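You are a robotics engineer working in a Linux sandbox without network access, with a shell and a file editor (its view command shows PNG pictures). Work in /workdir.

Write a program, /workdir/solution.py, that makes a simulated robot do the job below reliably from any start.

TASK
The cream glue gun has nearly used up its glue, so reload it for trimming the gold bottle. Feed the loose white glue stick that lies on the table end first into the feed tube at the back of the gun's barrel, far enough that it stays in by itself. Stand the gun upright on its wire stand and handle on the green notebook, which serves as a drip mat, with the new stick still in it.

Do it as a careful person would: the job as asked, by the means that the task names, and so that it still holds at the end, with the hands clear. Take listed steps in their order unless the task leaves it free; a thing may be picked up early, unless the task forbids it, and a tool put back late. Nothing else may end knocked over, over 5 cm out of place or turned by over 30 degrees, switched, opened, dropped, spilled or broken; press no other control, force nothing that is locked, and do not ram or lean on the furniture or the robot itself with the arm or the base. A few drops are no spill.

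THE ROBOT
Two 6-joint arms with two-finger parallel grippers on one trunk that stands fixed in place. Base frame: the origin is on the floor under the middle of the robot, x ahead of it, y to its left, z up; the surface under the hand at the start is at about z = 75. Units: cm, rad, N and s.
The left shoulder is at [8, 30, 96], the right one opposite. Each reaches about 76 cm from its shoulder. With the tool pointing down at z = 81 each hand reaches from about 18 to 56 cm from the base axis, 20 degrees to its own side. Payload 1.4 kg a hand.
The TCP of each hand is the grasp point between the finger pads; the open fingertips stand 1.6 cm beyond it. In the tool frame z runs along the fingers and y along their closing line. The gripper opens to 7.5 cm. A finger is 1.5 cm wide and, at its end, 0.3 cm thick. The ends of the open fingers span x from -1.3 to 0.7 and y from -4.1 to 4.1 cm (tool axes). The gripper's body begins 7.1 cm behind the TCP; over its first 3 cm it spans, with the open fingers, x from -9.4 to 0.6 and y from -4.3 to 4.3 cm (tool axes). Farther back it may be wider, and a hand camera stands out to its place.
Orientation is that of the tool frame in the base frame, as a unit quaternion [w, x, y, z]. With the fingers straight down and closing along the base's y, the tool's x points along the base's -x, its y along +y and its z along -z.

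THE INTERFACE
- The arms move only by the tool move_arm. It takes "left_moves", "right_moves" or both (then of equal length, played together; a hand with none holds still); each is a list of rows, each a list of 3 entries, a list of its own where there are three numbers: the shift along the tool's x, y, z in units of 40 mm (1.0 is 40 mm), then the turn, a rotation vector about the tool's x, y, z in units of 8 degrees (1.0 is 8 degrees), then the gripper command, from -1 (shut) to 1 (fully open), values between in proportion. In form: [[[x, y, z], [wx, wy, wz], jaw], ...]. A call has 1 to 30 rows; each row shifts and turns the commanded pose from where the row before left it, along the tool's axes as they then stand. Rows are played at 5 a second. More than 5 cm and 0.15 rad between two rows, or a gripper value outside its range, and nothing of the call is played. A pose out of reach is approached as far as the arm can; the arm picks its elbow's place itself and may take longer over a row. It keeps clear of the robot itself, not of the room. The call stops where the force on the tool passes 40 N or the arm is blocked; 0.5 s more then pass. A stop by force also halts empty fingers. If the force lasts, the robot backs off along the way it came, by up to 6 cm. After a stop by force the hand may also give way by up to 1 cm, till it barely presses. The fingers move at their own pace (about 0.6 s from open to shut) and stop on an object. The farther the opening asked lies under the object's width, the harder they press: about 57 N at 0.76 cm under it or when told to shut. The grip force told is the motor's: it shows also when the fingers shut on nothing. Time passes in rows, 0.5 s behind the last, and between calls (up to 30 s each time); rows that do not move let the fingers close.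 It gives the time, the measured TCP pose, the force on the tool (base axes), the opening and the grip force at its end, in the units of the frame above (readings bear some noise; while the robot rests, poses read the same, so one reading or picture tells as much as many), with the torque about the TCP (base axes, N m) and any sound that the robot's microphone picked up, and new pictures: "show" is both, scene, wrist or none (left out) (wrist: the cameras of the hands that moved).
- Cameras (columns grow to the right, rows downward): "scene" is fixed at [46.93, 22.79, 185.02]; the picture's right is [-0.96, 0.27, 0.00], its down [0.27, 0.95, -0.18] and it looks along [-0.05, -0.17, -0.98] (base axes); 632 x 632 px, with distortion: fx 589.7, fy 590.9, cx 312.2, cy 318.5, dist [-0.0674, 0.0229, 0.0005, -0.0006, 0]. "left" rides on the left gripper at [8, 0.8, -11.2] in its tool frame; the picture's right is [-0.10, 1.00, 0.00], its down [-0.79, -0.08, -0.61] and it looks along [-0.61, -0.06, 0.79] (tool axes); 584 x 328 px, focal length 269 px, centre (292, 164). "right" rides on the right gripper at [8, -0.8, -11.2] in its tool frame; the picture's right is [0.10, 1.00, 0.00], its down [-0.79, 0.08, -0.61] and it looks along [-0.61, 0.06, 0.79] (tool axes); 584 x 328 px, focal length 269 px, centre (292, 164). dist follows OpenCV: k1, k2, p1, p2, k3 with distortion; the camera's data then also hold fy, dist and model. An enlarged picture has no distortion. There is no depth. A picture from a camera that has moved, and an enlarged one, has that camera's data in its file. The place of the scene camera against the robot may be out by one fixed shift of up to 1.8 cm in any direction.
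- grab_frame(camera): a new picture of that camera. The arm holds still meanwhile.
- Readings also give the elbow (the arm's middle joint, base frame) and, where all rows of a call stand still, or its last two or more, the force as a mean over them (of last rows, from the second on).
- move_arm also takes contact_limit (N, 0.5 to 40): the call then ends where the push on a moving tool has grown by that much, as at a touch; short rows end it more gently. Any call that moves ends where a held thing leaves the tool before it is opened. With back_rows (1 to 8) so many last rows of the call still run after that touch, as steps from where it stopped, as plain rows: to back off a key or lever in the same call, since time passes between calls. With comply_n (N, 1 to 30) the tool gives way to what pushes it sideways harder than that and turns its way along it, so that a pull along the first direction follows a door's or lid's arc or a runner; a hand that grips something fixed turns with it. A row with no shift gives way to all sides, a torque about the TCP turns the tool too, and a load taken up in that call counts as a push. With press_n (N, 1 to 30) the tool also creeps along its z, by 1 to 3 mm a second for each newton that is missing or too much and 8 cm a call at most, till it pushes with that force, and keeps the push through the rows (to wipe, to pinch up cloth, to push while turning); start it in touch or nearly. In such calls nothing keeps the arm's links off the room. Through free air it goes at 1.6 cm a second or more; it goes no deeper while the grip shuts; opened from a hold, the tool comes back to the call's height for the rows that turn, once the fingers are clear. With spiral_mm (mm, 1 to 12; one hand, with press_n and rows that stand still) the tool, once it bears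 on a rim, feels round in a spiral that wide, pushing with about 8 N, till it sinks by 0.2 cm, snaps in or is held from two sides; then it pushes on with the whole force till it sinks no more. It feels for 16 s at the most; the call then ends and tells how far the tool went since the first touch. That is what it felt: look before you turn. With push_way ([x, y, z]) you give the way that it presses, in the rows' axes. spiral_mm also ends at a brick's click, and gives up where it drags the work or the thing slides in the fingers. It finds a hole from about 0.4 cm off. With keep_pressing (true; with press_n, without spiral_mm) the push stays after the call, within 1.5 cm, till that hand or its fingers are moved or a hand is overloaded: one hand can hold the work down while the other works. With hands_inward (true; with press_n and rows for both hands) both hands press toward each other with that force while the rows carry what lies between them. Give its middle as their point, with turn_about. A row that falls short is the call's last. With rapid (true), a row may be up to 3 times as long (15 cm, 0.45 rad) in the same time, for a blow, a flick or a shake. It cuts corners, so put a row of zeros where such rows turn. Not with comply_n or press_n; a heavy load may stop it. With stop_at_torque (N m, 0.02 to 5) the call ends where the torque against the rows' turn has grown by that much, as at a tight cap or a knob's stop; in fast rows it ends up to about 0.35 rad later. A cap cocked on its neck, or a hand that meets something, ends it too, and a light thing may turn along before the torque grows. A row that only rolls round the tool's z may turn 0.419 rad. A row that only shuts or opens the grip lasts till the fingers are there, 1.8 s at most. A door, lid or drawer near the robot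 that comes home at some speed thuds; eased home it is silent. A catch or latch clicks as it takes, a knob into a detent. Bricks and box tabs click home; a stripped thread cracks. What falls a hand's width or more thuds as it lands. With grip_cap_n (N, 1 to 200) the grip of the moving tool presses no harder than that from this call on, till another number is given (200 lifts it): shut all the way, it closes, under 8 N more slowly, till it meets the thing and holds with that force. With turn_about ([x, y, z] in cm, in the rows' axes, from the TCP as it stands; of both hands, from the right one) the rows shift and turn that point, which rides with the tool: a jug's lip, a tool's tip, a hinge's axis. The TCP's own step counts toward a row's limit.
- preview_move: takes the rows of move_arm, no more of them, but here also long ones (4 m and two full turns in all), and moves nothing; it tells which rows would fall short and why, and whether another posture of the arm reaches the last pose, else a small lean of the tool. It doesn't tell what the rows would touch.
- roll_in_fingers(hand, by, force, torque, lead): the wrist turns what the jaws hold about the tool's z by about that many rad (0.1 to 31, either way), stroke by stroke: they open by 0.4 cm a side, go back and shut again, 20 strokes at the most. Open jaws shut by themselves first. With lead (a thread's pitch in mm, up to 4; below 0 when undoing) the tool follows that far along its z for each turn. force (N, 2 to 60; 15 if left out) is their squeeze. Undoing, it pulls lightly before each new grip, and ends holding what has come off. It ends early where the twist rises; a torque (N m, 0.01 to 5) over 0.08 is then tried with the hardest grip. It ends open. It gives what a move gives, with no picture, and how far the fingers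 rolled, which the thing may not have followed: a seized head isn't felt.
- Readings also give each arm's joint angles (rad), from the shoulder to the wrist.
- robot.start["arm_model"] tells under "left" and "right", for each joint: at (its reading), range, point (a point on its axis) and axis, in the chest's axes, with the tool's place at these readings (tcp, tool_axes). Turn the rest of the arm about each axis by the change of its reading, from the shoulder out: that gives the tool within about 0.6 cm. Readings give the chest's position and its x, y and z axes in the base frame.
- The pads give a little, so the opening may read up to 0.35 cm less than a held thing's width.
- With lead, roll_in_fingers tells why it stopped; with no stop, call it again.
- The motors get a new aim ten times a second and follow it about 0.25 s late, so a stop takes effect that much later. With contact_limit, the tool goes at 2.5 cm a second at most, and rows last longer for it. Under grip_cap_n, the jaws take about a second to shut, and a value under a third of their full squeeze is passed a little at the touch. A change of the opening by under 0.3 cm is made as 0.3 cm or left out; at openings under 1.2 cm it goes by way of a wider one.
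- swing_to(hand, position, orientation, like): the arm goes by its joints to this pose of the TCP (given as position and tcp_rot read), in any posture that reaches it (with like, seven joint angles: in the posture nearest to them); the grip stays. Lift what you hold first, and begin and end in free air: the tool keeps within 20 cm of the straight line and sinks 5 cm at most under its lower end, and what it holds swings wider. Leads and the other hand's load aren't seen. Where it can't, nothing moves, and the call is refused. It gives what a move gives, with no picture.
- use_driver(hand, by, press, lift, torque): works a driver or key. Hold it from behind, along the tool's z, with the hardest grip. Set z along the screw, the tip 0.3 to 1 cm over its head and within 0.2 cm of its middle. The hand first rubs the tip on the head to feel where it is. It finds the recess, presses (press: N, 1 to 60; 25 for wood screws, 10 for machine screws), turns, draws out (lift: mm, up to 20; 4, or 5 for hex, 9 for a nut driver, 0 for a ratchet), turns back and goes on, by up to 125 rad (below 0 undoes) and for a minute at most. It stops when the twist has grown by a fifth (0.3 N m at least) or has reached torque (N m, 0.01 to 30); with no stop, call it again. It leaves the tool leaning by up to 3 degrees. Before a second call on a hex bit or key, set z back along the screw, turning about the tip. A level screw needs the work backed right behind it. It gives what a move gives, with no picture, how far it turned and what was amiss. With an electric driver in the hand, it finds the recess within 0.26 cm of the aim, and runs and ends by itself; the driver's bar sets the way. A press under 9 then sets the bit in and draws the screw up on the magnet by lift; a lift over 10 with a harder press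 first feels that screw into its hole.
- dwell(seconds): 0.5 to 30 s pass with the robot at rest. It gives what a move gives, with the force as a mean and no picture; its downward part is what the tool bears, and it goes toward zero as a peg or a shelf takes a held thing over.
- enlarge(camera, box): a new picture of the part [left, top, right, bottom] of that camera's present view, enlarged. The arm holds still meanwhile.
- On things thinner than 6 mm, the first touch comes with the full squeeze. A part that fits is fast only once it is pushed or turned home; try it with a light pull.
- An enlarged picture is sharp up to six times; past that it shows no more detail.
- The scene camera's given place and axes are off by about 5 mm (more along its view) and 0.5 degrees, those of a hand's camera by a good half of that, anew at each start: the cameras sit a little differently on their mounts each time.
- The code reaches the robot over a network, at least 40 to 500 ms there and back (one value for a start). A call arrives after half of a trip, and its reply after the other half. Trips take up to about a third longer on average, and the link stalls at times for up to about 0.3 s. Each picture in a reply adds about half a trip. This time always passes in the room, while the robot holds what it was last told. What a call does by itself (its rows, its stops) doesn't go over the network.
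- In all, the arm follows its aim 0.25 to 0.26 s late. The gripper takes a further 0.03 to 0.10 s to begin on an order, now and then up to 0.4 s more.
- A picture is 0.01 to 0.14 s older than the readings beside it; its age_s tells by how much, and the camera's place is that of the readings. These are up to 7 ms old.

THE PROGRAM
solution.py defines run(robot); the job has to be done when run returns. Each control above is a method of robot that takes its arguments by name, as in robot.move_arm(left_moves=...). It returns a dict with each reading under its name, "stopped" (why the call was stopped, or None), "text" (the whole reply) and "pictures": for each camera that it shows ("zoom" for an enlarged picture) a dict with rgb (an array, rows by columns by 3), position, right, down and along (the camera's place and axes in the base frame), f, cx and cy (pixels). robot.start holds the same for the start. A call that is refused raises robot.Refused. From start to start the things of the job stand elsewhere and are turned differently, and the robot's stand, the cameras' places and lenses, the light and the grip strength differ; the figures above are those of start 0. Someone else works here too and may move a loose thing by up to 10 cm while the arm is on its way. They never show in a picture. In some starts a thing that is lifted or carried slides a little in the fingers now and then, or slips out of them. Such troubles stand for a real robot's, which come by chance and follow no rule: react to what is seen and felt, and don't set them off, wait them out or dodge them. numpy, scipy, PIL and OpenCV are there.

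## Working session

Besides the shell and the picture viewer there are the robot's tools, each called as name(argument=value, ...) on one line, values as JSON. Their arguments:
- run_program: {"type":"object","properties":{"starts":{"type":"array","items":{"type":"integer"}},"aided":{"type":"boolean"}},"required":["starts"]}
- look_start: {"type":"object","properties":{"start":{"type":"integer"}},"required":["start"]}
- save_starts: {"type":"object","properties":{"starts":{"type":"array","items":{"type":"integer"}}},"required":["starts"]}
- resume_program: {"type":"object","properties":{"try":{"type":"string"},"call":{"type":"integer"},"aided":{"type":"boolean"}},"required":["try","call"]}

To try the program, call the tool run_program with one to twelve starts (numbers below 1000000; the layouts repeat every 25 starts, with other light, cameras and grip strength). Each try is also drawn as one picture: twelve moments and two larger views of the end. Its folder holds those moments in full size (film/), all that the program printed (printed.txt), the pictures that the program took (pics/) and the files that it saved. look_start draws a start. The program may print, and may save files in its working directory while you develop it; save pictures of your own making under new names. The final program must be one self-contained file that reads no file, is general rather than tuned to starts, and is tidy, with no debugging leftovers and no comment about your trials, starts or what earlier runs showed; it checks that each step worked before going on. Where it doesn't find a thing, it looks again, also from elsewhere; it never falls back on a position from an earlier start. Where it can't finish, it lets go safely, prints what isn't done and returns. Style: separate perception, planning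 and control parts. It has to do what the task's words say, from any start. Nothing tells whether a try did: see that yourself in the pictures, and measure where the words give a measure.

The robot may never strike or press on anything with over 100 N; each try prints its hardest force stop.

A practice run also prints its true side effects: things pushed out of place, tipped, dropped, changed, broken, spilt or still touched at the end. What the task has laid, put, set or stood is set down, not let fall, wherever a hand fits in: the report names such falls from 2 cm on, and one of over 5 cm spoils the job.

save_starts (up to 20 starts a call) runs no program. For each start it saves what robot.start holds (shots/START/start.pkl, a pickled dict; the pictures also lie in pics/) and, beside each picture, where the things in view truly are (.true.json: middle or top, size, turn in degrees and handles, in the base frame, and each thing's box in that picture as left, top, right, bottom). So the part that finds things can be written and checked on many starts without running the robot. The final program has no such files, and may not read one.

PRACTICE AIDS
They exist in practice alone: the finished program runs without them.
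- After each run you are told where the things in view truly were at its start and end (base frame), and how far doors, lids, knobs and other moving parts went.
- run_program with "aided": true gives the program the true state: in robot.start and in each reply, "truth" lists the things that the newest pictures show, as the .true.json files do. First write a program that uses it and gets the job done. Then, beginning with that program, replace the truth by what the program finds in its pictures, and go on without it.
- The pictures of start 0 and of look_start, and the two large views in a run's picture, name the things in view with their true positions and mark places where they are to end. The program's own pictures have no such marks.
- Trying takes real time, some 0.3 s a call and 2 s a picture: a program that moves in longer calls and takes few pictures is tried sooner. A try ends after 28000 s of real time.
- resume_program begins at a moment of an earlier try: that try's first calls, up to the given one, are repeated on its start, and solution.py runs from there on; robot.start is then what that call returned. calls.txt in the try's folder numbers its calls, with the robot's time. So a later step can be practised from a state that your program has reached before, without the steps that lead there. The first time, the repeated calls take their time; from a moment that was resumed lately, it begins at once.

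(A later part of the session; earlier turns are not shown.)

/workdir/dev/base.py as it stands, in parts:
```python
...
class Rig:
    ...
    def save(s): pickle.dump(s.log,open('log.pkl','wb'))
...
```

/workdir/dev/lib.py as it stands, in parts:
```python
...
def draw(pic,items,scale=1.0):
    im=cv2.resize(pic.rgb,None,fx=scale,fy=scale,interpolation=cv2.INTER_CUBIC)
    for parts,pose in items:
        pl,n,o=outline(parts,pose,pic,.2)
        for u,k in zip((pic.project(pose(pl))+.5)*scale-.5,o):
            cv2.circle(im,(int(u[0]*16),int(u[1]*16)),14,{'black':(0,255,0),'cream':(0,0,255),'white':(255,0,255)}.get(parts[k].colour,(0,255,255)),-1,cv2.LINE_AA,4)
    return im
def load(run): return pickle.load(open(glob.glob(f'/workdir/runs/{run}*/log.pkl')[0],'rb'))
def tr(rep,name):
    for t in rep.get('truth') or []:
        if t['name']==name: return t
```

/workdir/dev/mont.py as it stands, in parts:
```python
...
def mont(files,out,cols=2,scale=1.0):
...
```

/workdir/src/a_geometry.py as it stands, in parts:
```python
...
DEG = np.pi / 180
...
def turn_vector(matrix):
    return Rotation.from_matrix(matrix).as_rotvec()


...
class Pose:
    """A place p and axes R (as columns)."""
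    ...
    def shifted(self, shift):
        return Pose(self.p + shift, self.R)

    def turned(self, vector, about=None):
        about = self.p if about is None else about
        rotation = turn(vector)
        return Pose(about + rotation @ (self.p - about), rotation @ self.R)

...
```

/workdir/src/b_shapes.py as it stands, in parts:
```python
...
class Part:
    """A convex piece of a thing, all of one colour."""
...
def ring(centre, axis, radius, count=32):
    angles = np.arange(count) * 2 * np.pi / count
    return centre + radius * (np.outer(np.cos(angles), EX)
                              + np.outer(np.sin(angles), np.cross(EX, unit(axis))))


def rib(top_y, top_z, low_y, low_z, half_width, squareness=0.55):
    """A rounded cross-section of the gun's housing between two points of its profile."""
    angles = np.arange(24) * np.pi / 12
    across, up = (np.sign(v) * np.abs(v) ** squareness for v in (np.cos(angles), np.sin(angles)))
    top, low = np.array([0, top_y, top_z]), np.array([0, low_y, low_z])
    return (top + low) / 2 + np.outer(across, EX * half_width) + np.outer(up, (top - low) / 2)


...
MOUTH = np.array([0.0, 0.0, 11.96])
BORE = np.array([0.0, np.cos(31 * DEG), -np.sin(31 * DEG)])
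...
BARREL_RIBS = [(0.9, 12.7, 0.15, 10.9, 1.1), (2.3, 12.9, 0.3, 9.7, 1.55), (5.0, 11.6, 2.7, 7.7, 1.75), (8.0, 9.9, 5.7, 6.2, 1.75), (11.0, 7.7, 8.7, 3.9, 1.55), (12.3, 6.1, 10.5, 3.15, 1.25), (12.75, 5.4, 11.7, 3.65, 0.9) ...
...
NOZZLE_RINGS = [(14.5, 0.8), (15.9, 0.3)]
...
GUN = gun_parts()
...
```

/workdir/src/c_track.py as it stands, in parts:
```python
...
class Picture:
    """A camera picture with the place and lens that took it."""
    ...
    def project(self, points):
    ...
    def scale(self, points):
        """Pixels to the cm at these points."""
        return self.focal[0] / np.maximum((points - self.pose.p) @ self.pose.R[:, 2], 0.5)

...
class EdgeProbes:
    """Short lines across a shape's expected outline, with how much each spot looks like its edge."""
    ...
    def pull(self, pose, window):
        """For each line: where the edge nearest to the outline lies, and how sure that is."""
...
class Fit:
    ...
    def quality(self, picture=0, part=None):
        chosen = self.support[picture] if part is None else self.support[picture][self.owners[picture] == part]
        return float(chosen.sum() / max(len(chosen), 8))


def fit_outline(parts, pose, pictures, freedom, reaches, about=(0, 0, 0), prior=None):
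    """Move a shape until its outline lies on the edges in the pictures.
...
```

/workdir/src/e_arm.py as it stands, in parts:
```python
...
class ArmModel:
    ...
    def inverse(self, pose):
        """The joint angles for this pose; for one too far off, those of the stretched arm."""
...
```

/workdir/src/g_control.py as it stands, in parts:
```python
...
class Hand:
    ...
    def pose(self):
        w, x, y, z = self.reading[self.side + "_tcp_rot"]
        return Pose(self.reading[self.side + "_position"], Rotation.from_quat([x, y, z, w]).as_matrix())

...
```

```bash
cd /workdir && cat src/c_track.py src/e_arm.py src/g_control.py
```

```text
# ======================================================================================
# Perception: pictures, colours, and fitting a shape's outline
# ======================================================================================

class Picture:
    """A camera picture with the place and lens that took it."""

    def __init__(self, data):
        self.rgb = np.asarray(data["rgb"])
        axes = np.column_stack([data["right"], data["down"], data["along"]])
        self.pose = Pose(data["position"], Rotation.from_matrix(axes).as_matrix())
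        self.focal = np.array([data["f"], data.get("fy") or data["f"]], float)
        self.centre = np.array([data["cx"], data["cy"]], float) - 0.5
        self.dist = np.array(data["dist"], float) if data.get("dist") is not None else None
        self.size = np.array(self.rgb.shape[1::-1])

    def project(self, points):
        local = (np.asarray(points, float) - self.pose.p) @ self.pose.R
        depth = np.maximum(local[..., 2], 0.5)
        x, y = local[..., 0] / depth, local[..., 1] / depth
        if self.dist is not None:
            k1, k2, p1, p2, k3 = self.dist
            r2 = np.minimum(x * x + y * y, 2.0)
            gain = 1 + r2 * (k1 + r2 * (k2 + r2 * k3))
            x, y = (x * gain + 2 * p1 * x * y + p2 * (r2 + 2 * x * x),
                    y * gain + p1 * (r2 + 2 * y * y) + 2 * p2 * x * y)
        return np.stack([x, y], axis=-1) * self.focal + self.centre

    def scale(self, points):
        """Pixels to the cm at these points."""
        return self.focal[0] / np.maximum((points - self.pose.p) @ self.pose.R[:, 2], 0.5)

    def shows(self, pixels, border=2):
        return ((pixels >= border) & (pixels <= self.size - 1 - border)).all(axis=-1)


def sample(image, pixels, outside=None):
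    """The image's values at these pixels; beyond its border the nearest ones, or `outside`."""
    flat = np.asarray(pixels, np.float32).reshape(-1, 2)
    count, width = len(flat), 1024
    grid = np.zeros((count // width + 1, width, 2), np.float32)
    grid.reshape(-1, 2)[:count] = np.clip(flat, -9, 9999)
    mode = cv2.BORDER_REPLICATE if outside is None else cv2.BORDER_CONSTANT
    values = cv2.remap(image, grid, None, cv2.INTER_LINEAR, borderMode=mode, borderValue=outside or 0)
    return values.reshape(-1, *image.shape[2:])[:count].reshape(*pixels.shape[:-1], *image.shape[2:])


def ramp(value, low, high):
    return np.clip((value - low) / (high - low), 0, 1)


def tones(rgb):
    """Log brightness, green against red, and blue against red."""
    logs = np.log(np.asarray(rgb, np.float32) + 12)
    return np.stack([logs.mean(axis=-1), logs[..., 1] - logs[..., 0], logs[..., 2] - logs[..., 0]], axis=-1)


def outline(parts, pose, picture, spacing):
    """Points on the visible outline of each part: own place, outward normal in the picture, part."""
    eye = pose.inverse()(picture.pose.p)
    places, normals, owners = [], [], []
    for index, part in enumerate(parts):
        world = pose(part.points)
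        if ((world - picture.pose.p) @ picture.pose.R[:, 2]).min() < 1.0:
            continue
        pixels = picture.project(world)
        first = cv2.convexHull(pixels.astype(np.float32), returnPoints=False)[:, 0]
        second = np.roll(first, -1)
        sides = pixels[second] - pixels[first]
        lengths = np.linalg.norm(sides, axis=1) / picture.scale(world[first]) + 1e-9
        ends = np.cumsum(lengths)
        step = spacing * (0.5 if part.colour == "black" else 1.0)
        marks = np.arange(step / 2, ends[-1], step)
        side = np.searchsorted(ends, marks)
        share = (1 - (ends[side] - marks) / lengths[side])[:, None]
        place = part.points[first[side]] * (1 - share) + part.points[second[side]] * share
        normal = unit(sides[side][:, ::-1] * [1, -1])
        normal *= np.sign(np.sum(normal * (pixels[first[side]] - pixels.mean(axis=0)), axis=1))[:, None]
        keep = picture.shows(picture.project(pose(place)))
        for other in parts:
            if other is not part and keep.any():
                alike = other.colour == part.colour
                probe = place[keep] + unit(place[keep] - eye) * (30.0 if alike else -0.4)
                keep[keep] = ~other.hides(eye, probe, 0.1 if alike else 0.0)
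        places.append(place[keep])
        normals.append(normal[keep])
        owners.append(np.full(keep.sum(), index))
    if not places:
        return np.zeros((0, 3)), np.zeros((0, 2)), np.zeros(0, int)
    return np.vstack(places), np.vstack(normals), np.concatenate(owners)


class EdgeProbes:
    """Short lines across a shape's expected outline, with how much each spot looks like its edge."""

    STEPS = 20

    def __init__(self, parts, pose, picture, reach, spacing=0.3):
        self.picture = picture
        self.places, self.normals, self.owners = outline(parts, pose, picture, spacing)
        world = pose(self.places)
        self.pixels = picture.project(world)
        self.scale = picture.scale(world)
        self.offsets = np.linspace(-reach, reach, 2 * self.STEPS + 1)
        self.strength = np.zeros((len(world), len(self.offsets)))
        if len(world):
            colours = np.array([part.colour for part in parts])[self.owners]
            self._measure(colours[:, None], reach / self.STEPS, spacing)

    def _measure(self, colours, step, spacing):
        typical = np.median(self.scale)
        blur = max(0.7, 0.6 * step * typical)
        image = cv2.GaussianBlur(self.picture.rgb.astype(np.float32), (0, 0), blur)
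        across = (self.normals * self.scale[:, None])[:, None]
        along = across[..., ::-1] * [1, -1]
        spots = self.pixels[:, None] + self.offsets[None, :, None] * across
        gap = 1.6 * np.hypot(blur, 0.8) / typical

        def colour_at(shift):
            return np.mean([sample(image, spots + shift * across + k * spacing * along)
                            for k in (-0.2, -0.1, 0.0, 0.1, 0.2)], axis=0)

        inner, outer = tones(colour_at(-gap)), tones(colour_at(gap))
        change = outer - inner
        contrast = np.linalg.norm(change * [1.0, 1.5, 1.0], axis=-1)
        light = ramp(inner[..., 0], np.log(70), np.log(100))
        paler = ramp(change[..., 2], 0.35, 0.1) + ramp(change[..., 0], -0.3, -0.6)
        pale_edge = contrast / (contrast + 0.12) * light * np.minimum(paler, 1)
        dark = ramp(inner[..., 0], np.log(125), np.log(85))
        brighter = np.maximum(change[..., 0], 0)
        dark_edge = brighter / (brighter + 0.25) * dark
        steepness = np.linalg.norm(colour_at(gap / 3) - colour_at(-gap / 3), axis=-1)
        span = 2 * int(1.5 * gap / step) + 1
        crest = (steepness / (ndimage.maximum_filter1d(steepness, max(span, 3), axis=1) + 1e-6)) ** 3
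        self.strength = np.where(colours == "black", dark_edge, pale_edge) * crest * self.picture.shows(spots)

    def expected(self, pose):
        """Where on each line the outline lies for this pose (cm, outward)."""
        moved = self.picture.project(pose(self.places)) - self.pixels
        return np.sum(moved * self.normals, axis=-1) / self.scale

    def pull(self, pose, window):
        """For each line: where the edge nearest to the outline lies, and how sure that is."""
        nearness = np.exp(-0.5 * ((self.offsets - self.expected(pose)[:, None]) / window) ** 2)
        weighted = self.strength * nearness
        best = self.offsets[weighted.argmax(axis=1)]
        step = self.offsets[1] - self.offsets[0]
        width = np.maximum(2.5 * step, 3.0 / self.scale)[:, None]
        mass = self.strength ** 2 * (np.abs(self.offsets - best[:, None]) <= width) + 1e-12
        return (mass * self.offsets).sum(axis=1) / mass.sum(axis=1), weighted.max(axis=1)


@dataclass
class Fit:
    pose: Pose
    support: list       # for each picture: how well each outline point lies on an edge
    owners: list        # for each picture: the part that each outline point belongs to

    def quality(self, picture=0, part=None):
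        chosen = self.support[picture] if part is None else self.support[picture][self.owners[picture] == part]
        return float(chosen.sum() / max(len(chosen), 8))


def fit_outline(parts, pose, pictures, freedom, reaches, about=(0, 0, 0), prior=None):
    """Move a shape until its outline lies on the edges in the pictures.

    `freedom` tells how far it may be from `prior` (from its first pose if there is none): shifts
    along its own axes, then turns round them about the point `about`. `reaches` are the widths
    of the search, round by round.
    """
    about = np.asarray(about, float)
    prior = prior or pose
    stiffness = np.diag(1 / np.maximum(freedom, 1e-5) ** 2)

    def nudged(base, twist):
        return base @ Pose(twist[:3]).turned(twist[3:], about + twist[:3])

    for reach in reaches:
        probes = [EdgeProbes(parts, pose, picture, reach) for picture in pictures]
        for window in np.array([0.6, 0.45, 0.35, 0.25, 0.25]) * reach:
            away = prior.inverse() @ pose
            matrix = stiffness.copy()
            vector = -stiffness @ np.concatenate([away(about) - about, turn_vector(away.R)])
            for probe in probes:
                if not len(probe.places):
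                    continue
                now = probe.expected(pose)
                slopes = np.column_stack([(probe.expected(nudged(pose, 1e-4 * e)) - now) / 1e-4
                                          for e in np.eye(6)])
                found, sure = probe.pull(pose, window)
                weights = (sure / (0.03 + window)) ** 2
                matrix += slopes.T @ (slopes * weights[:, None])
                vector += slopes.T @ (weights * (found - now))
            pose = nudged(pose, np.linalg.solve(matrix, vector))
    support = [probe.pull(pose, 0.3 * reaches[-1])[1] if len(probe.places) else np.zeros(0) for probe in probes]
    return Fit(pose, support, [probe.owners for probe in probes])


# ======================================================================================
# Planning: what an arm can reach
# ======================================================================================

class ArmModel:
    """Kinematics of one arm: base yaw, three pitch joints, wrist yaw and roll."""

    LEAST_BEND = 0.25

    def __init__(self, model, chest):
        used = np.linalg.norm(model["axis"], axis=1) > 0.5
        self.rest = np.array(model["at"])[used]
        self.limits = np.array(model["range"])[used]
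        self.points = chest(np.array(model["point"])[used])
        self.axes = unit(np.array(model["axis"])[used]) @ chest.R.T
        self.tool = chest @ Pose(model["tcp"], Rotation.from_matrix(np.array(model["tool_axes"]).T).as_matrix())
        wrist = self.points[5] + self.axes[5] * ((self.points[4] - self.points[5]) @ self.axes[5])
        self.wrist_in_tool = self.tool.inverse()(wrist)
        ahead = np.cross(self.axes[1], EZ)
        self.rest_bearing = np.arctan2(ahead[1], ahead[0])
        flat = np.array([[(p - self.points[0]) @ ahead, p[2]] for p in (*self.points[1:4], wrist)])
        links = np.diff(flat, axis=0)
        self.shoulder = flat[0]
        self.lengths = np.linalg.norm(links, axis=1)
        self.rest_slopes = np.arctan2(links[:, 0], links[:, 1])
        self.rest_slopes[1:] %= 2 * np.pi
        straight = self.rest[2] - (self.rest_slopes[1] - self.rest_slopes[0])
        self.limits[2, 0] = straight + self.LEAST_BEND

    def forward(self, joints):
        """The tool's pose, and a point and the direction of each joint's axis."""
        motion, points, axes = Pose([0, 0, 0]), [], []
        for point, axis, change in zip(self.points, self.axes, joints - self.rest):
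            points.append(motion(point))
            axes.append(motion.R @ axis)
            motion = motion @ Pose([0, 0, 0]).turned(axis * change, point)
        return motion @ self.tool, np.array(points), np.array(axes)

    def inverse(self, pose):
        """The joint angles for this pose; for one too far off, those of the stretched arm."""
        wrist, pointing = pose(self.wrist_in_tool), pose.R[:, 2]
        out = (wrist - self.points[0]) * [1, 1, 0]
        last_slope = np.pi - np.arctan2(pointing @ unit(out), -pointing[2])
        span = (np.array([np.linalg.norm(out), wrist[2]]) - self.shoulder
                - self.lengths[2] * np.array([np.sin(last_slope), np.cos(last_slope)]))
        upper, lower = self.lengths[:2]
        bend = np.arccos(np.clip((span @ span - upper ** 2 - lower ** 2) / (2 * upper * lower), -1, 1))
        slope = np.arctan2(*span) - np.arctan2(lower * np.sin(bend), upper + lower * np.cos(bend))
        joints = self.rest.copy()
        joints[0] += (np.arctan2(out[1], out[0]) - self.rest_bearing) * self.axes[0, 2]
        joints[1:4] += np.diff(np.array([slope, slope + bend, last_slope]) - self.rest_slopes, prepend=0)
        for joint, column in ((4, 2), (5, 0)):
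            reached, _, axes = self.forward(joints)
            axis, have, want = axes[joint], reached.R[:, column], pose.R[:, column]
            joints[joint] += np.arctan2(np.cross(have, want) @ axis, have @ want - (have @ axis) * (want @ axis))
        return joints

    def margin(self, *poses):
        """The least room that any joint has left at these poses (below 0: out of reach)."""
        joints = np.array([self.inverse(pose) for pose in poses])
        return min((joints - self.limits[:, 0]).min(), (self.limits[:, 1] - joints).min())

    def jacobian(self, joints, point):
        """How a point that rides with the tool, and the tool's axes, move with each joint."""
        _, points, axes = self.forward(joints)
        return np.vstack([np.cross(axes, point - points).T, axes.T])

    def route(self, start, goal):
        """Poses from start to goal: the straight way if that is in reach, else the way by the joints."""
        shares = np.linspace(0, 1, 13)[1:]
        straight = [start.toward(goal, share) for share in shares]
        steps = np.diff([self.inverse(pose) for pose in [start] + straight], axis=0)
        if self.margin(*straight) > min(0.02, self.margin(start, goal) - 0.01) and np.abs(steps).max() < 0.6:
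            return [goal]
        first, last = self.inverse(start), self.inverse(goal)
        return [self.forward(first + share * (last - first))[0] for share in shares[:-1]] + [goal]


# ======================================================================================
# Control: hands and cameras
# ======================================================================================

class Trouble(Exception):
    """A step of the job did not work."""


class Hand:
    """One arm, moved to poses in the base frame."""

    FULL_GAP = 7.5
    FRICTION_PLAY = np.array([3.0, 12.0, 7.0, 7.0, 7.0, 4.5]) / 1000   # lead that a joint needs to move

    def __init__(self, robot, side):
        self.robot, self.side = robot, side
        self.reading = robot.start
        chest = Pose(robot.start["chest position"], np.array(robot.start["chest axes"]).T)
        self.model = ArmModel(robot.start["arm_model"][side], chest)
        self.home = self.aim = self.pose
        self.opening = self.gap if robot.start[side + "_grip_force"] < 5 else 0.0

    @property
    def pose(self):
        w, x, y, z = self.reading[self.side + "_tcp_rot"]
        return Pose(self.reading[self.side + "_position"], Rotation.from_quat([x, y, z, w]).as_matrix())

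    @property
    def gap(self):
        return self.reading[self.side + "_finger_gap"]

    def follow(self, poses, step=2.5, rest=0):
        """Command the tool through these poses, `step` cm a row. Tells whether all rows were played."""
        aims = []
        for pose in poses:
            start = aims[-1] if aims else self.aim
            count = max(1, int(np.ceil(max(start.distance(pose) / step, start.angle(pose) / min(0.13, 0.05 * step)))))
            aims += [start.toward(pose, (i + 1) / count) for i in range(count)]
        aims += [aims[-1]] * rest
        return all(self._play(aims[i:i + 30]) for i in range(0, len(aims), 30))

    def _play(self, aims):
        jaw = float(np.clip(2 * self.opening / self.FULL_GAP - 1, -1, 1))
        changes = [a.inverse() @ b for a, b in zip([self.aim] + aims, aims)]
        rows = [[(c.p / 4).tolist(), (turn_vector(c.R) / (8 * DEG)).tolist(), jaw] for c in changes]
        self.reading = self.robot.move_arm(**{self.side + "_moves": rows})
        played = not self.reading["stopped"] and "out of reach" not in self.reading["text"]
        self.aim = aims[-1] if played else self.pose
        return played

    def move(self, goal, step=2.5, rest=0):
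        return self.follow(self.model.route(self.aim, goal), step, rest)

    def set_opening(self, opening):
        self.opening = opening
        return self.follow([self.aim], rest=2)

    def step_joints(self, change, step=1.0):
        """Turn the joints by this much from where they are, with the lead that their friction takes."""
        joints = self.model.inverse(self.pose)
        lead = self.model.inverse(self.aim) - joints
        way = np.sign(change)
        pushed = change + way * np.maximum(way * lead, 0.8 * self.FRICTION_PLAY)
        lead = np.where(np.abs(change) > 4e-4, pushed, 0.7 * lead)
        limits = self.model.limits
        return self.follow([self.model.forward(np.clip(joints + lead, limits[:, 0], limits[:, 1]))[0]], step)

    def nudge(self, goal, point, wrist_only=False):
        """One step that brings `point` (tool axes) to where it is with the tool at `goal`."""
        pose = self.pose
        error = np.concatenate([goal(point) - pose(point), turn_vector(goal.R @ pose.R.T)])
        weights = np.array([1, 1, 1, 4, 4, 4.0])
        effort = np.array([30, 400, 400, 1, 1, 1.0]) if wrist_only else np.full(6, 0.5)
        slopes = self.model.jacobian(self.model.inverse(pose), pose(point)) * weights[:, None]
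        change = np.linalg.solve(slopes.T @ slopes + np.diag(effort ** 2), slopes.T @ (error * weights))
        return self.step_joints(change)

    def settle(self, goal, point=(0, 0, 0), tolerance=0.2, tries=4):
        """Work off what friction leaves between the tool and its goal. Gives what is left (cm)."""
        for _ in range(tries):
            error = np.linalg.norm(goal(point) - self.pose(point))
            askew = goal.angle(self.pose) > 1.5 * DEG
            if error < tolerance and not askew:
                break
            self.nudge(goal, point, wrist_only=error < 0.25 and not askew)
        return np.linalg.norm(goal(point) - self.pose(point))


class Cameras:
    """Takes pictures, whole or enlarged round given points."""

    def __init__(self, robot, hands):
        self.robot = robot
        self.hands = {hand.side: hand for hand in hands}
        self.lenses = {name: self.whole(name) for name in ("scene", *self.hands)}
        self.mounts = {side: hand.pose.inverse() @ self.lenses[side].pose for side, hand in self.hands.items()}

    def whole(self, name):
        return Picture(self.robot.grab_frame(camera=name)["pictures"][name])

    def close_up(self, name, points, border):
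        """An enlarged picture that shows these points with `border` cm round them."""
        lens = self.lenses[name]
        if name in self.hands:
            lens.pose = self.hands[name].pose @ self.mounts[name]
        points = np.atleast_2d(points)
        pixels, room = lens.project(points), border * lens.scale(points)[:, None]
        low = np.clip((pixels - room).min(axis=0), 0, lens.size)
        high = np.clip((pixels + room).max(axis=0), 0, lens.size)
        size = lens.size * np.clip(((high - low) / lens.size).max(), 1 / 6, 1)
        corner = np.clip((low + high - size) / 2, 0, lens.size - size)
        box = [int(round(v)) for v in (*corner, *(corner + size))]
        return Picture(self.robot.enlarge(camera=name, box=box)["pictures"]["zoom"])
```

```bash
cd /workdir && cat dev/mk.sh dev/spy.py dev/lib.py dev/e6.py dev/mont.py
```

```text
#!/bin/bash
cd /workdir; cat src/*.py dev/spy.py "$@" > solution.py; echo "run=_wrap(run)" >> solution.py; python3 -c "import solution"

# ---- development only: log every reply ----
import pickle as _pk, traceback as _tb
np.set_printoptions(precision=2,suppress=True,linewidth=200)
LOG=[]; TAG=['']; TRUTH={}; LINES=[]
def say(*a): LINES.append(f'[{len(LOG)-1}] '+' '.join(str(round(x,2)) if isinstance(x,float) else str(x) for x in a))
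class Spy:
    def __init__(s,r):
        s._r=r; s.start=r.start; s.Refused=r.Refused; s._note('start',r.start)
    def _note(s,n,rep):
        LOG.append((TAG[0] or n,rep)); TAG[0]=''
        for t in rep.get('truth') or []: TRUTH[t['name']]=t
        if rep.get('stopped'): say('STOPPED',rep['stopped'])
        for l in rep.get('text','').split('\n'):
            if 'out of reach' in l or 'sound' in l or 'heard' in l: say('TEXT',l)
    def __getattr__(s,n):
        def f(**kw):
            rep=getattr(s._r,n)(**kw); s._note(n+':'+kw.get('camera',''),rep); return rep
        return f
def tag(t): TAG[0]=t
def _wrap(fn):
    def run(robot):
        try: fn(Spy(robot))
        except Exception: print(_tb.format_exc()[-900:])
        finally:
            _pk.dump(LOG,open('log.pkl','wb')); open('log.txt','w').write('\n'.join(LINES)+'\n')
    return run
import glob,pickle,sys,json,time
sys.path.insert(0,'/workdir/dev')
exec(compile(''.join(open(f).read() for f in sorted(glob.glob('/workdir/src/*.py'))),'/workdir/solution_all.py','exec'))
from mont import mont
np.set_printoptions(precision=2,suppress=True,linewidth=200)
def draw(pic,items,scale=1.0):
    im=cv2.resize(pic.rgb,None,fx=scale,fy=scale,interpolation=cv2.INTER_CUBIC)
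    for parts,pose in items:
        pl,n,o=outline(parts,pose,pic,.2)
        for u,k in zip((pic.project(pose(pl))+.5)*scale-.5,o):
            cv2.circle(im,(int(u[0]*16),int(u[1]*16)),14,{'black':(0,255,0),'cream':(0,0,255),'white':(255,0,255)}.get(parts[k].colour,(0,255,255)),-1,cv2.LINE_AA,4)
    return im
def load(run): return pickle.load(open(glob.glob(f'/workdir/runs/{run}*/log.pkl')[0],'rb'))
def tr(rep,name):
    for t in rep.get('truth') or []:
        if t['name']==name: return t
def grip(d,a,roll):
    d=unit(d); n=unit(np.cross(d,EZ)); dn=np.cross(d,n); dn=dn*np.cos(roll*DEG)+n*np.sin(roll*DEG)
    return axes_from(dn*np.cos(a*DEG)+d*np.sin(a*DEG),d)
def run(robot):
    L,R=Hand(robot,'left'),Hand(robot,'right'); C=Cameras(robot,[L,R])
    gx=TRUTH['glue gun']['centre'][0]; G=Pose([gx,-9.63,75]); ends=G([[0,-9.5,1],NOZZLE,MOUTH])
    tag('s_gun'); C.close_up('scene',ends,4)
    S=np.array(TRUTH['glue stick']['centre'])
    tag('s_stick'); C.close_up('scene',S,9)
    R.opening=3.0
    for k in range(4):
        Rr=grip(EY,28,12); P=Pose(S-1.1*Rr[:,2],Rr)
        R.move(P.shifted([0,0,3])); R.settle(P.shifted([0,0,3])); tag('r_hover'); C.close_up('right',[S-EY*5,S+EY*5],2)
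        t=TRUTH['glue stick']; say(t)
        if np.linalg.norm(S-t['centre'])<.2: break
        S=np.array(t['centre'])
    R.move(P.shifted([0,0,-.8]),1,2); say('down',R.pose.p-P.p); tag('r_down'); C.close_up('right',[S-EY*5,S+EY*5],2)
    R.set_opening(0); say('gap',R.gap,R.pose.p-P.p)
    R.move(P.shifted([0,0,6])); tag('r_lift'); C.close_up('right',R.pose([[5,0,4],[-5,0,-1]]),1.5); say(TRUTH['glue stick'],R.gap)
    d=BORE; M=G(MOUTH); Rr=grip(d,28,65); P=Pose(M-d*8-1.1*Rr[:,2],Rr)
    R.move(P.shifted([-4,-2,1])); tag('s_stage'); C.close_up('scene',[M,R.pose.p],4); tag('r_stage'); C.close_up('right',R.pose([[7,0,4],[0,0,1]]),1.5)
    R.move(P); R.settle(P)
    for so in(2.5,1.2,.6):
        C.whole('right'); c=np.array(TRUTH['glue stick']['centre']); say('stick',c,R.gap,R.pose.inverse()(c))
        if R.gap<.5: break
        P=Pose(R.pose.p+M-d*(5+so)-c,Rr); say('left',R.settle(P,[4.4,0,3.5],.05,8))
        tag(f's_near{so}'); C.close_up('scene',M,4)
        tag(f'r_wide{so}'); robot.enlarge(camera='right',box=[60,0,380,180])
        tag(f'r_near{so}'); robot.enlarge(camera='right',box=[200,0,370,96])
    R.move(R.aim.shifted([-6,-10,3]))
    a=60*DEG; Rl=turn(EZ*DEG*{52:0,57:3,62:16}[round(gx)])@axes_from([0,-np.sin(a),-np.cos(a)],EY); P=Pose(G([0,4.6,9]),Rl)
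    L.move(L.home.shifted([0,0,5]))
    for k in(12,7):
        Q=P.shifted([0,k,k*.25]); L.move(Q); L.settle(Q); tag(f'l_pre{k}'); C.close_up('left',G([[0,2,13],[0,9,0],[0,14,3]]),3); say(TRUTH['glue gun'],TRUTH['notebook']['centre'])
import sys
from PIL import Image, ImageDraw
def mont(files,out,cols=2,scale=1.0):
    ims=[Image.open(f).convert('RGB') if isinstance(f,str) else Image.fromarray(f) for f in files]
    ims=[i.resize((int(i.width*scale),int(i.height*scale)),Image.LANCZOS) for i in ims]
    w=max(i.width for i in ims)
    rows=[ims[i:i+cols] for i in range(0,len(ims),cols)]
    hs=[max(i.height for i in r) for r in rows]
    W=Image.new('RGB',(w*cols,sum(hs))); y=0;k=0
    for r,h in zip(rows,hs):
        for j,i in enumerate(r):
            W.paste(i,(j*w,y))
            if isinstance(files[k],str): ImageDraw.Draw(W).text((j*w+3,y+3),files[k].split('/')[-1],fill=(0,0,255))
            k+=1
        y+=h
    W.save(out)
if __name__=='__main__': mont(sys.argv[3:],'/workdir/pics/m.png',int(sys.argv[1]),float(sys.argv[2]))
```

```bash
cd /workdir/dev && cat t7.py t8.py; cat ../shots/0/*.true.json 2>/dev/null | head -100; ls ../shots/0 ../shots/0/pics ../runs/007_start1
```

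```text
from lib import *
ims=[]
for run,gx,tags in(('002',57,['sz','side1z','side2z']),('005',52,['s0','backz','side1z','frz']),('004',57,['sz'])):
    D=dict(load(run))
    for t in tags:
        pic=Picture(D[t]['pictures']['zoom']); P0=Pose([gx,-9.63,75]); t0=time.time()
        sc=pic.pose.p[2]>150
        best=None
        for dx,dy in [(0,0),(1,0),(-1,0),(0,1),(0,-1)]:
            f=fit_outline(GUN,P0.shifted(pic.pose.R@[dx,dy,0]),[pic],[2,2,2]+[.01 if sc else .1]*3,[2,1,.5,.25],about=[0,2,8],prior=P0)
            if best is None or f.quality()>best.quality(): best=f
        f=best
        print(run,t,f.pose(MOUTH)-P0(MOUTH),turn_vector(f.pose.R)/DEG,round(f.quality(),2),round(time.time()-t0,2))
        ims.append(draw(pic,[(GUN,f.pose)]))
ims.sort(key=lambda i:i.shape[0],reverse=True)
mont(ims,'/workdir/pics/m.png',3)
from lib import *
ims=[]
for s in(2,6,7):
    D=dict(load(f'007_start{s}'))
    ims+=[D[t]['pictures']['zoom']['rgb'] for t in('r_wide1.2','r_near0.6','l_pre7')]+[cv2.resize(D['s_near0.6']['pictures']['zoom']['rgb'][116:516,116:516],(328,328))]
mont(ims,'/workdir/pics/m.png',4,.8)
../runs/007_start1:
calls.txt
film
film.png
log.pkl
log.txt
pics
printed.txt
solution.py

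../shots/0:
pics
start.pkl

../shots/0/pics:
000_left.json
000_left.png
000_left.true.json
000_right.json
000_right.png
000_right.true.json
000_scene.json
000_scene.png
000_scene.true.json
```

View /workdir/start0/pics/000_scene.png

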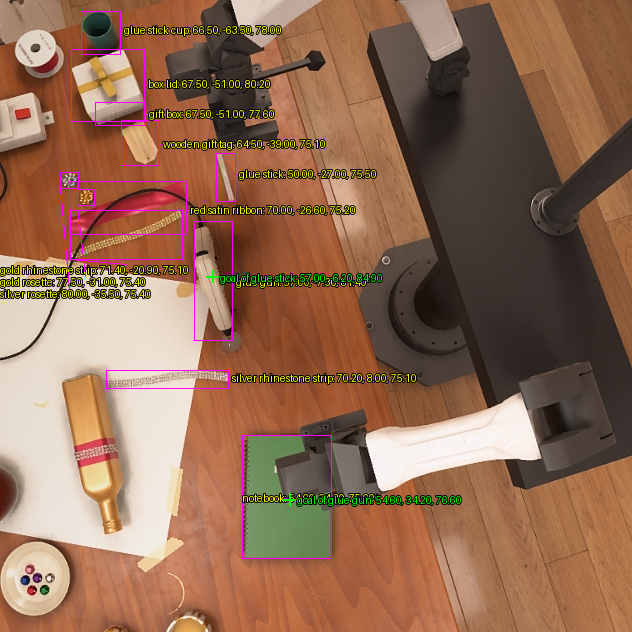

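```bash
cd /workdir/dev && python3 t8.py; python3 -c "
import json
d=json.load(open('../shots/0/pics/000_scene.true.json'))
for t in (d if isinstance(d,list) else d.get('things',d)): print(t)
" | cut -c1-420
```

```text
{'name': 'glue stick', 'centre': [50.0, -27.0, 75.5], 'size': [1.1, 1.1, 10.0], 'yaw': 0.0, 'tilt': 90, 'foot_top_z': [74.9, 76.2], 'box': [216, 153, 235, 201]}
{'name': 'glue gun feed tube', 'top': [57.0, -6.2, 84.9], 'size': [1.3, 1.3], 'yaw': 0.0}
{'name': 'glue gun', 'centre': [57.0, -7.3, 81.4], 'size': [24.0, 3.6, 12.8], 'yaw': -90.0, 'tilt': 0, 'foot_top_z': [75.0, 87.8], 'handles': [[57.0, -13.4, 79.2]], 'box': [194, 221, 232, 340]}
{'name': 'notebook', 'centre': [54.6, 34.2, 75.6], 'size': [15.5, 21.0, 1.3], 'yaw': 164.0, 'tilt': 0, 'foot_top_z': [75.0, 76.3], 'box': [242, 435, 331, 558]}
{'name': 'glue gun trigger', 'centre': [57.0, -8.4, 79.4], 'handles': [[57.0, -6.9, 78.6]], 'moves': 'slides', 'axis': [0.0, -0.86, 0.52], 'now': -0.0, 'shut_open': [0.0, 1.4]}
{'name': 'wooden gift tag', 'centre': [64.5, -39.0, 75.1], 'size': [9.0, 4.8, 0.3], 'yaw': -78.0, 'tilt': 0, 'foot_top_z': [75.0, 75.3], 'box': [121, 120, 159, 165]}
{'name': 'red satin ribbon', 'centre': [70.0, -26.6, 75.2], 'corners': [[81.4, -27.5, 75.7], [81.4, -24.2, 75.1], [58.4, -25.2, 75.0], [58.7, -28.9, 75.0]], 'top_z': 76.2, 'own_corners': [[58.4, -25.2, 75.0], [58.7, -28.9, 75.0], [81.4, -27.5, 75.7], [81.4, -24.2, 75.1]], 'lies_open': 1.0, 'box': [69, 181, 186, 234]}
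{'name': 'gold rhinestone strip', 'centre': [71.4, -20.9, 75.1], 'corners': [[82.9, -20.7, 75.1], [82.7, -19.2, 75.1], [60.1, -21.8, 75.1], [60.3, -23.2, 75.1]], 'top_z': 75.1, 'own_corners': [[60.1, -21.8, 75.1], [60.3, -23.2, 75.1], [82.9, -20.7, 75.1], [82.7, -19.2, 75.1]], 'lies_open': 1.0, 'box': [70, 210, 182, 259]}
{'name': 'box lid', 'centre': [67.5, -51.0, 80.2], 'size': [10.9, 10.9, 5.2], 'yaw': -84.0, 'tilt': 0, 'foot_top_z': [77.6, 82.8], 'box': [71, 49, 144, 121]}
{'name': 'wire stand', 'centre': [57.0, -0.8, 76.0], 'handles': [[57.0, -0.9, 75.2]], 'moves': 'turns', 'axis': [1.0, 0.0, 0.0], 'pivot': [57.0, -0.6, 78.7], 'now': -0.0, 'shut_open': [0.0, 62.0]}
{'name': 'gift box', 'centre': [67.5, -51.0, 77.6], 'size': [10.1, 10.1, 5.2], 'yaw': -84.0, 'tilt': 0, 'foot_top_z': [75.0, 80.2], 'box': [95, 102, 145, 125]}
{'name': 'silver rhinestone strip', 'centre': [70.2, 8.0, 75.1], 'corners': [[81.5, 6.6, 75.1], [59.6, 11.7, 75.1], [59.2, 10.2, 75.1], [81.1, 5.1, 75.1]], 'top_z': 75.1, 'own_corners': [[59.6, 11.7, 75.1], [59.2, 10.2, 75.1], [81.1, 5.1, 75.1], [81.5, 6.6, 75.1]], 'lies_open': 1.0, 'box': [106, 370, 228, 388]}
{'name': 'gold rosette', 'centre': [77.5, -31.0, 75.4], 'size': [3.4, 3.4, 0.7], 'yaw': -80.0, 'tilt': 0, 'foot_top_z': [75.0, 75.7], 'box': [77, 189, 94, 205]}
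{'name': 'silver rosette', 'centre': [80.0, -35.5, 75.4], 'size': [3.4, 3.4, 0.7], 'yaw': -60.0, 'tilt': 0, 'foot_top_z': [75.0, 75.7], 'box': [60, 172, 78, 188]}
{'name': 'glue stick cup', 'centre': [66.5, -63.5, 78.0], 'size': [6.0, 5.7, 6.0], 'yaw': -90.0, 'tilt': 0, 'foot_top_z': [75.0, 81.0], 'box': [81, 11, 120, 54]}
```

View /workdir/pics/m.png

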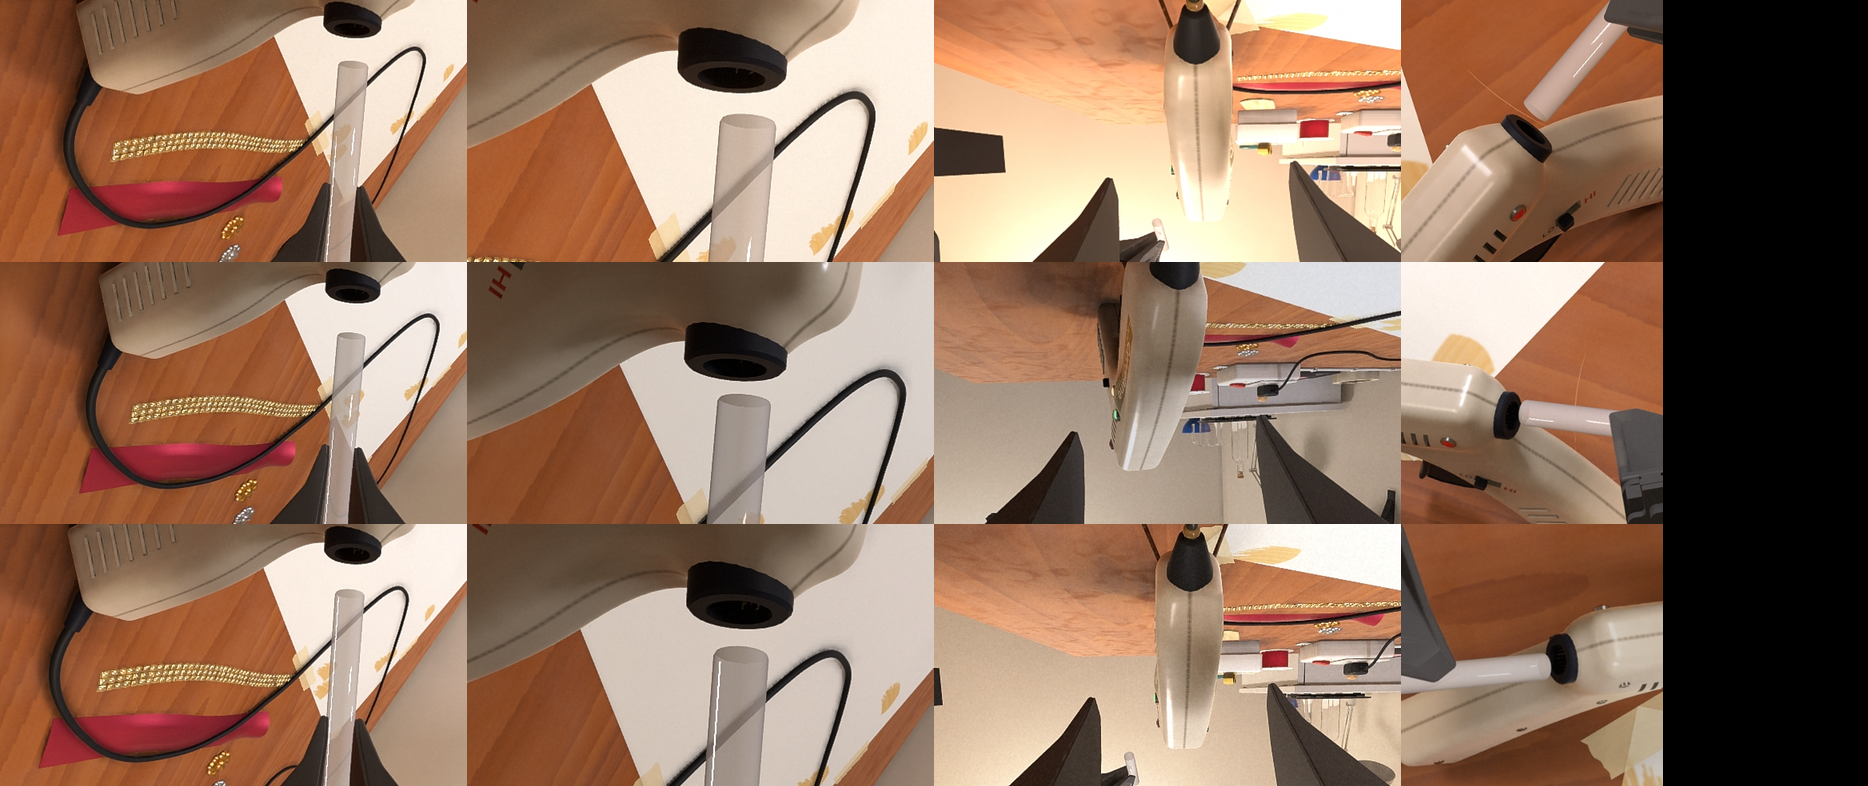

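```bash
cd /workdir/dev && cat > t9.py <<'EOF'
from lib import *
views=[]
def add(run,gx,tags):
    D=dict(load(run))
    for t in tags:
        pic=Picture(D[t]['pictures']['zoom']); P0=Pose([gx,-9.63,75]); sc=pic.pose.p[2]>150
        best=None
        rng=[-1,0,1] if sc else [-3,-2,-1,0,1,2,3]
        for dx in rng:
          for dy in rng:
            f=fit_outline(GUN,P0.shifted(pic.pose.R@[dx,dy,0]),[pic],[2,2,2]+[.01 if sc else .1]*3,[1.5,.8,.4,.25],about=[0,2,8],prior=P0)
            if best is None or f.quality()>best.quality(): best=f
        f=best
        print(run,t,f.pose(MOUTH)-P0(MOUTH),turn_vector(f.pose.R)/DEG,round(f.quality(),2))
        views.append((run,t,pic.__dict__|{'pose':(pic.pose.p,pic.pose.R)},(f.pose.p,f.pose.R),P0.p,f.quality()))
add('002',57,['sz','side1z','side2z']); add('005',52,['s0','backz','side1z','side2z','frz']); add('004',57,['sz'])
for s in(1,2,4,6,7,8):
    gx=tr(load(f'007_start{s}')[0][1],'glue gun')['centre'][0]
    add(f'007_start{s}',gx,['s_gun','s_near2.5','r_wide1.2','r_near1.2','l_pre12','l_pre7'])
pickle.dump(views,open('/tmp/views.pkl','wb'))
EOF
time python3 t9.py
```

```text
002 sz [ 0.07 -0.57  1.96] [-0.04 -0.25  0.08] 0.43
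002 side1z [ 0.79  0.08 -0.91] [-0.1  10.54 -0.93] 0.44
002 side2z [ 0.05  0.15 -1.2 ] [ 0.11 11.44 -0.6 ] 0.5
005 s0 [ 0.44 -0.17 -0.89] [-0.25 -0.25 -0.28] 0.37
005 backz [-0.1   0.01 -0.06] [ 5.34  2.37 -1.06] 0.7
005 side1z [-1.08 -1.31  2.3 ] [-1.96 -2.03 -0.13] 0.37
005 side2z [ 0.65 -1.37  2.13] [-3.41  2.16  0.33] 0.58
005 frz [-0.18 -0.83 -0.17] [-2.07 -4.19 -1.36] 0.46
004 sz [ 0.2  -1.05  0.67] [-0.08  0.43 -0.29] 0.48
007_start1 s_gun [ 0.07 -0.7   3.17] [-0.41 -0.36  0.18] 0.39
007_start1 s_near2.5 [ 0.28 -1.04  2.38] [-0.35  0.13  0.17] 0.44
007_start1 r_wide1.2 [0.44 0.69 1.85] [ 3.9  -0.09  0.25] 0.48
007_start1 r_near1.2 [1.3  0.74 1.42] [ 3.85 -5.75 -0.68] 0.54
007_start1 l_pre12 [-0.42 -0.03  1.03] [-3.5   0.18 -1.95] 0.43
007_start1 l_pre7 [-0.65 -0.5  -0.56] [-2.26 -2.75 -1.11] 0.46
007_start2 s_gun [ 0.42 -0.15 -0.83] [-0.24 -0.26 -0.26] 0.37
007_start2 s_near2.5 [ 0.32 -0.1  -0.58] [-0.14 -0.27 -0.23] 0.46
007_start2 r_wide1.2 [ 0.09  0.37 -0.38] [-0.92 -2.4  -0.97] 0.45
007_start2 r_near1.2 [ 1.07  0.4  -0.94] [ 0.89 -7.59  2.42] 0.63
007_start2 l_pre12 [-0.11 -0.85 -0.01] [-2.06 -3.   -2.11] 0.47
007_start2 l_pre7 [-0.24 -0.95 -1.11] [-3.09 -4.17 -2.4 ] 0.45
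007_start4 s_gun [-0.38  0.6   1.14] [ 0.08 -0.48 -0.04] 0.47
007_start4 s_near2.5 [-0.39  0.67  1.7 ] [ 0.22 -0.44  0.36] 0.5
007_start4 r_wide1.2 [0.81 0.02 1.35] [ 4.17 -1.34 -1.04] 0.5
007_start4 r_near1.2 [2.35 0.1  0.5 ] [ 2.78 -7.35 -3.46] 0.61
007_start4 l_pre12 [ 0.48 -0.57  0.14] [1.86 2.16 3.04] 0.47
007_start4 l_pre7 [-0.17  1.61  1.41] [-0.04  0.37  4.  ] 0.49
007_start6 s_gun [-1.46  0.68  0.7 ] [ 0.62 -0.11 -0.42] 0.39
007_start6 s_near2.5 [-0.73  0.54 -1.25] [ 0.17  0.13 -0.65] 0.47
007_start6 r_wide1.2 [0.8  0.31 0.34] [ 0.98 -2.46  2.81] 0.47
007_start6 r_near1.2 [ 1.75  0.38 -0.24] [ 0.85 -9.8   2.03] 0.63
007_start6 l_pre12 [-0.3   1.12 -1.3 ] [ 4.78 -4.32  0.77] 0.48
007_start6 l_pre7 [ 0.43  1.65 -1.71] [-0.76 -6.26  3.54] 0.49
007_start7 s_gun [0.62 0.94 1.18] [ 0.56 -0.18 -0.35] 0.45
007_start7 s_near2.5 [ 0.23  0.92 -0.87] [ 0.23 -0.33  0.31] 0.45
007_start7 r_wide1.2 [-0.02  0.1  -0.08] [-0.54  1.24  1.34] 0.47
007_start7 r_near1.2 [ 1.09  0.19 -0.71] [ 0.43 -7.4   0.14] 0.63
007_start7 l_pre12 [-0.33 -0.18  0.42] [-3.16 -5.4   0.15] 0.5
007_start7 l_pre7 [-0.13  0.67  0.28] [ 2.08 -2.09 -0.89] 0.47
007_start8 s_gun [-0.51  0.09  2.43] [ 0.1  -0.05  0.26] 0.5
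007_start8 s_near2.5 [-0.6  -0.66  0.78] [-0.08 -0.29  0.17] 0.55
007_start8 r_wide1.2 [-0.23  0.33  0.01] [-0.54 -3.46 -3.38] 0.49
007_start8 r_near1.2 [-0.07  0.25 -0.04] [2.04 0.48 1.85] 0.65
007_start8 l_pre12 [-0.16  0.87  0.89] [-3.46 -2.42 -0.97] 0.53
007_start8 l_pre7 [0.19 1.49 0.47] [ 1.09 -1.81  0.11] 0.51
real	0m56.032s
user	0m55.494s
sys	0m0.694s
```

```bash
cd /workdir/dev && cat > t10.py <<'EOF'
from lib import *
from scipy.optimize import least_squares
V=[]
for run,t,d,(p,R),P0,q in pickle.load(open('/tmp/views.pkl','rb')):
    pic=Picture.__new__(Picture); pic.__dict__.update(d); pic.pose=Pose(*d['pose'])
    V.append(dict(run=run,t=t,pic=pic,pose=Pose(p,R),P0=Pose(P0),sc=pic.pose.p[2]>150))
for i,v in enumerate(V):
    if v['t']=='r_near1.2': v['pose']=V[i-1]['pose']
    if v['t']=='s_near2.5': v['pose']=V[i-1]['pose']
groups=[]
for v in V:
    if v['t'] in('r_near1.2','s_near2.5'): groups[-1].append(v)
    else: groups.append([v])
HR=[(-8.0, 2.2, -5.8, -0.05, 1.15), (-7.7, 3.1, -5.1, 0.1, 1.35), (-4.5, 6.1, -2.0, 3.3, 1.35), (1.5, 10.7, 3.3, 7.7, 1.35)]
th0=np.concatenate([np.ravel(BARREL_RIBS),np.ravel(HR),[.55,.55],[.95,.12,1.0,.5,1.0],np.ravel(NOZZLE_RINGS),[-7.4,1.3,.45,-9.45,.85,.35]])
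def clouds(th):
    B=th[:35].reshape(7,5); H=th[35:55].reshape(4,5); q=th[55:57]; c=th[57:62]; n=th[62:66].reshape(2,2); r=th[66:72].reshape(2,3)
    return [np.vstack([ring(MOUTH+s*BORE,BORE,rr) for s,rr in((0,c[0]),c[1:3],c[3:5])]),np.vstack([rib(*b,q[0]) for b in B]),np.vstack([rib(*b,q[1]) for b in H]),
      np.vstack([ring(MOUTH+s*BORE,BORE,rr) for s,rr in n]),np.vstack([ring([0,a,b],[0,1,.2],c_) for a,b,c_ in r])]+[GUN[5].points,GUN[6].points]
def parts(th): return [Part(g.colour,[c]) for g,c in zip(GUN,clouds(th))]
th=th0.copy(); about=np.array([0,2,8.])
def nud(b,t): return b@Pose(t[:3]).turned(t[3:],about+t[:3])
for it,reach in enumerate([.6,.5,.4,.4,.3,.3,.25,.2,.2]):
    PS=parts(th); N=len(th)+6*len(groups); A=np.zeros((N,N)); b=np.zeros(N); C0=clouds(th); CD=[clouds(th+1e-3*e) for e in np.eye(len(th))]
    tot=0;cnt=0
    for gi,g in enumerate(groups):
        pose=g[0]['pose']; ix=np.r_[0:len(th),len(th)+6*gi:len(th)+6*gi+6]
        for v in g:
            pic=v['pic']; pr=EdgeProbes(PS,pose,pic,reach,.25); found,sure=pr.pull(pose,.4*reach)
            u=pr.pixels+pr.normals*(found*pr.scale)[:,None]
            J=np.zeros((len(u),len(ix))); r=np.zeros(len(u))
            for k in range(7):
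                m=pr.owners==k
                if not m.any(): continue
                px=pic.project(pose(C0[k])); h=cv2.convexHull(px.astype(np.float32),returnPoints=False)[:,0]; h2=np.roll(h,-1)
                a,e=px[h],px[h2]-px[h]; s=np.clip(((pr.pixels[m][:,None]-a)*e).sum(-1)/((e*e).sum(-1)+1e-9),0,1)
                j=np.linalg.norm(a+s[...,None]*e-pr.pixels[m][:,None],axis=-1).argmin(1); s=s[np.arange(m.sum()),j][:,None]
                def res(C,P): return ((pic.project(P(C[k][h[j]]*(1-s)+C[k][h2[j]]*s))-u[m])*pr.normals[m]).sum(-1)/pr.scale[m]
                r[m]=res(C0,pose)
                for p_,C in enumerate(CD):
                    if np.abs(C[k]-C0[k]).max()>0: J[m,p_]=(res(C,pose)-r[m])/1e-3
                for p_,e6 in enumerate(np.eye(6)): J[m,len(th)+p_]=(res(C0,nud(pose,1e-4*e6))-r[m])/1e-4
            w=(sure/.08)**2*np.where(pr.owners==0,4,1)
            A[np.ix_(ix,ix)]+=J.T@(J*w[:,None]); b[ix]-=J.T@(w*r); tot+=(w*r*r).sum(); cnt+=w.sum()
        aw=g[0]['P0'].inverse()@pose; e=np.r_[aw(about)-about,turn_vector(aw.R)]; s=1/np.array([.4]*3+[.003 if g[0]['sc'] else .03]*3)**2
        k=ix[-6:]; A[k,k]+=s; b[k]-=s*e
    k=np.arange(len(th)); s=np.full(len(th),1/.15**2); s[55:57]=1/.05**2; A[k,k]+=s; b[k]-=s*(th-th0)
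    x=np.linalg.solve(A,b); th=th+x[:len(th)]
    for gi,g in enumerate(groups):
        P=nud(g[0]['pose'],x[len(th)+6*gi:][:6])
        for v in g: v['pose']=P
    print(reach,np.sqrt(tot/cnt),cnt)
print(th[:35].reshape(7,5),th[35:55].reshape(4,5),th[55:57],th[57:62],th[62:66],th[66:],sep='\n')
for g in groups:
    if g[0]['sc']: print(g[0]['run'],g[0]['pose'](MOUTH)-g[0]['P0'](MOUTH))
PS=parts(th); np.save('/tmp/th.npy',th)
sel=[v for v in V if v['run'] in('002','005')and not v['sc']]+[v for v in V if v['run']=='007_start6' and not v['sc']][:3]
mont([draw(v['pic'],[(PS,v['pose'])]) for v in sel+[v for v in V if v['t']=='s_gun'][1:4]],'/workdir/pics/m.png',3)
EOF
time python3 t10.py
```

```text
0.6 0.07923996545725545 857255.5200352026
0.5 0.05463925824911605 921888.3514838066
0.4 0.045719352282137804 919617.3713067869
0.4 0.04416148889730692 925046.68911158
0.3 0.03826578774353981 887808.0614433142
0.3 0.03762584200049479 889691.0140723444
0.25 0.03404513592188305 861879.1422257792
0.2 0.029931415951145967 822473.1122245009
0.2 0.029443538359643733 823216.0816315655
[[ 0.76 12.5   0.1  10.87  1.06]
 [ 2.29 13.09  0.27  9.61  1.63]
 [ 4.78 11.44  2.64  7.74  1.77]
 [ 8.09 10.07  5.69  6.18  1.55]
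 [11.23  7.84  8.7   3.8   1.51]
 [12.53  6.22 10.59  2.96  1.4 ]
 [12.93  5.28 11.73  3.65  1.1 ]]
[[-7.93  2.31 -5.75  0.02  1.01]
 [-7.77  3.07 -5.21  0.25  1.47]
 [-4.65  5.89 -2.16  3.49  1.55]
 [ 1.79 10.29  3.24  7.76  1.49]]
[0.55 0.41]
[0.96 0.06 1.02 0.37 1.03]
[14.6   0.9  16.09  0.44]
[-7.4   1.24  0.49 -9.62  0.85  0.36]
002 [ 0.24 -1.09  0.4 ]
005 [ 0.39 -0.14 -0.82]
004 [ 0.23 -1.08  0.47]
007_start1 [ 0.6  -1.54  1.08]
007_start2 [ 0.44 -0.17 -0.94]
007_start4 [-0.41  0.44  0.08]
007_start6 [-1.11  0.59 -0.26]
007_start7 [0.38 0.91 0.28]
007_start8 [-0.62 -0.54  0.98]
real	0m8.590s
user	0m14.275s
sys	0m0.331s
```

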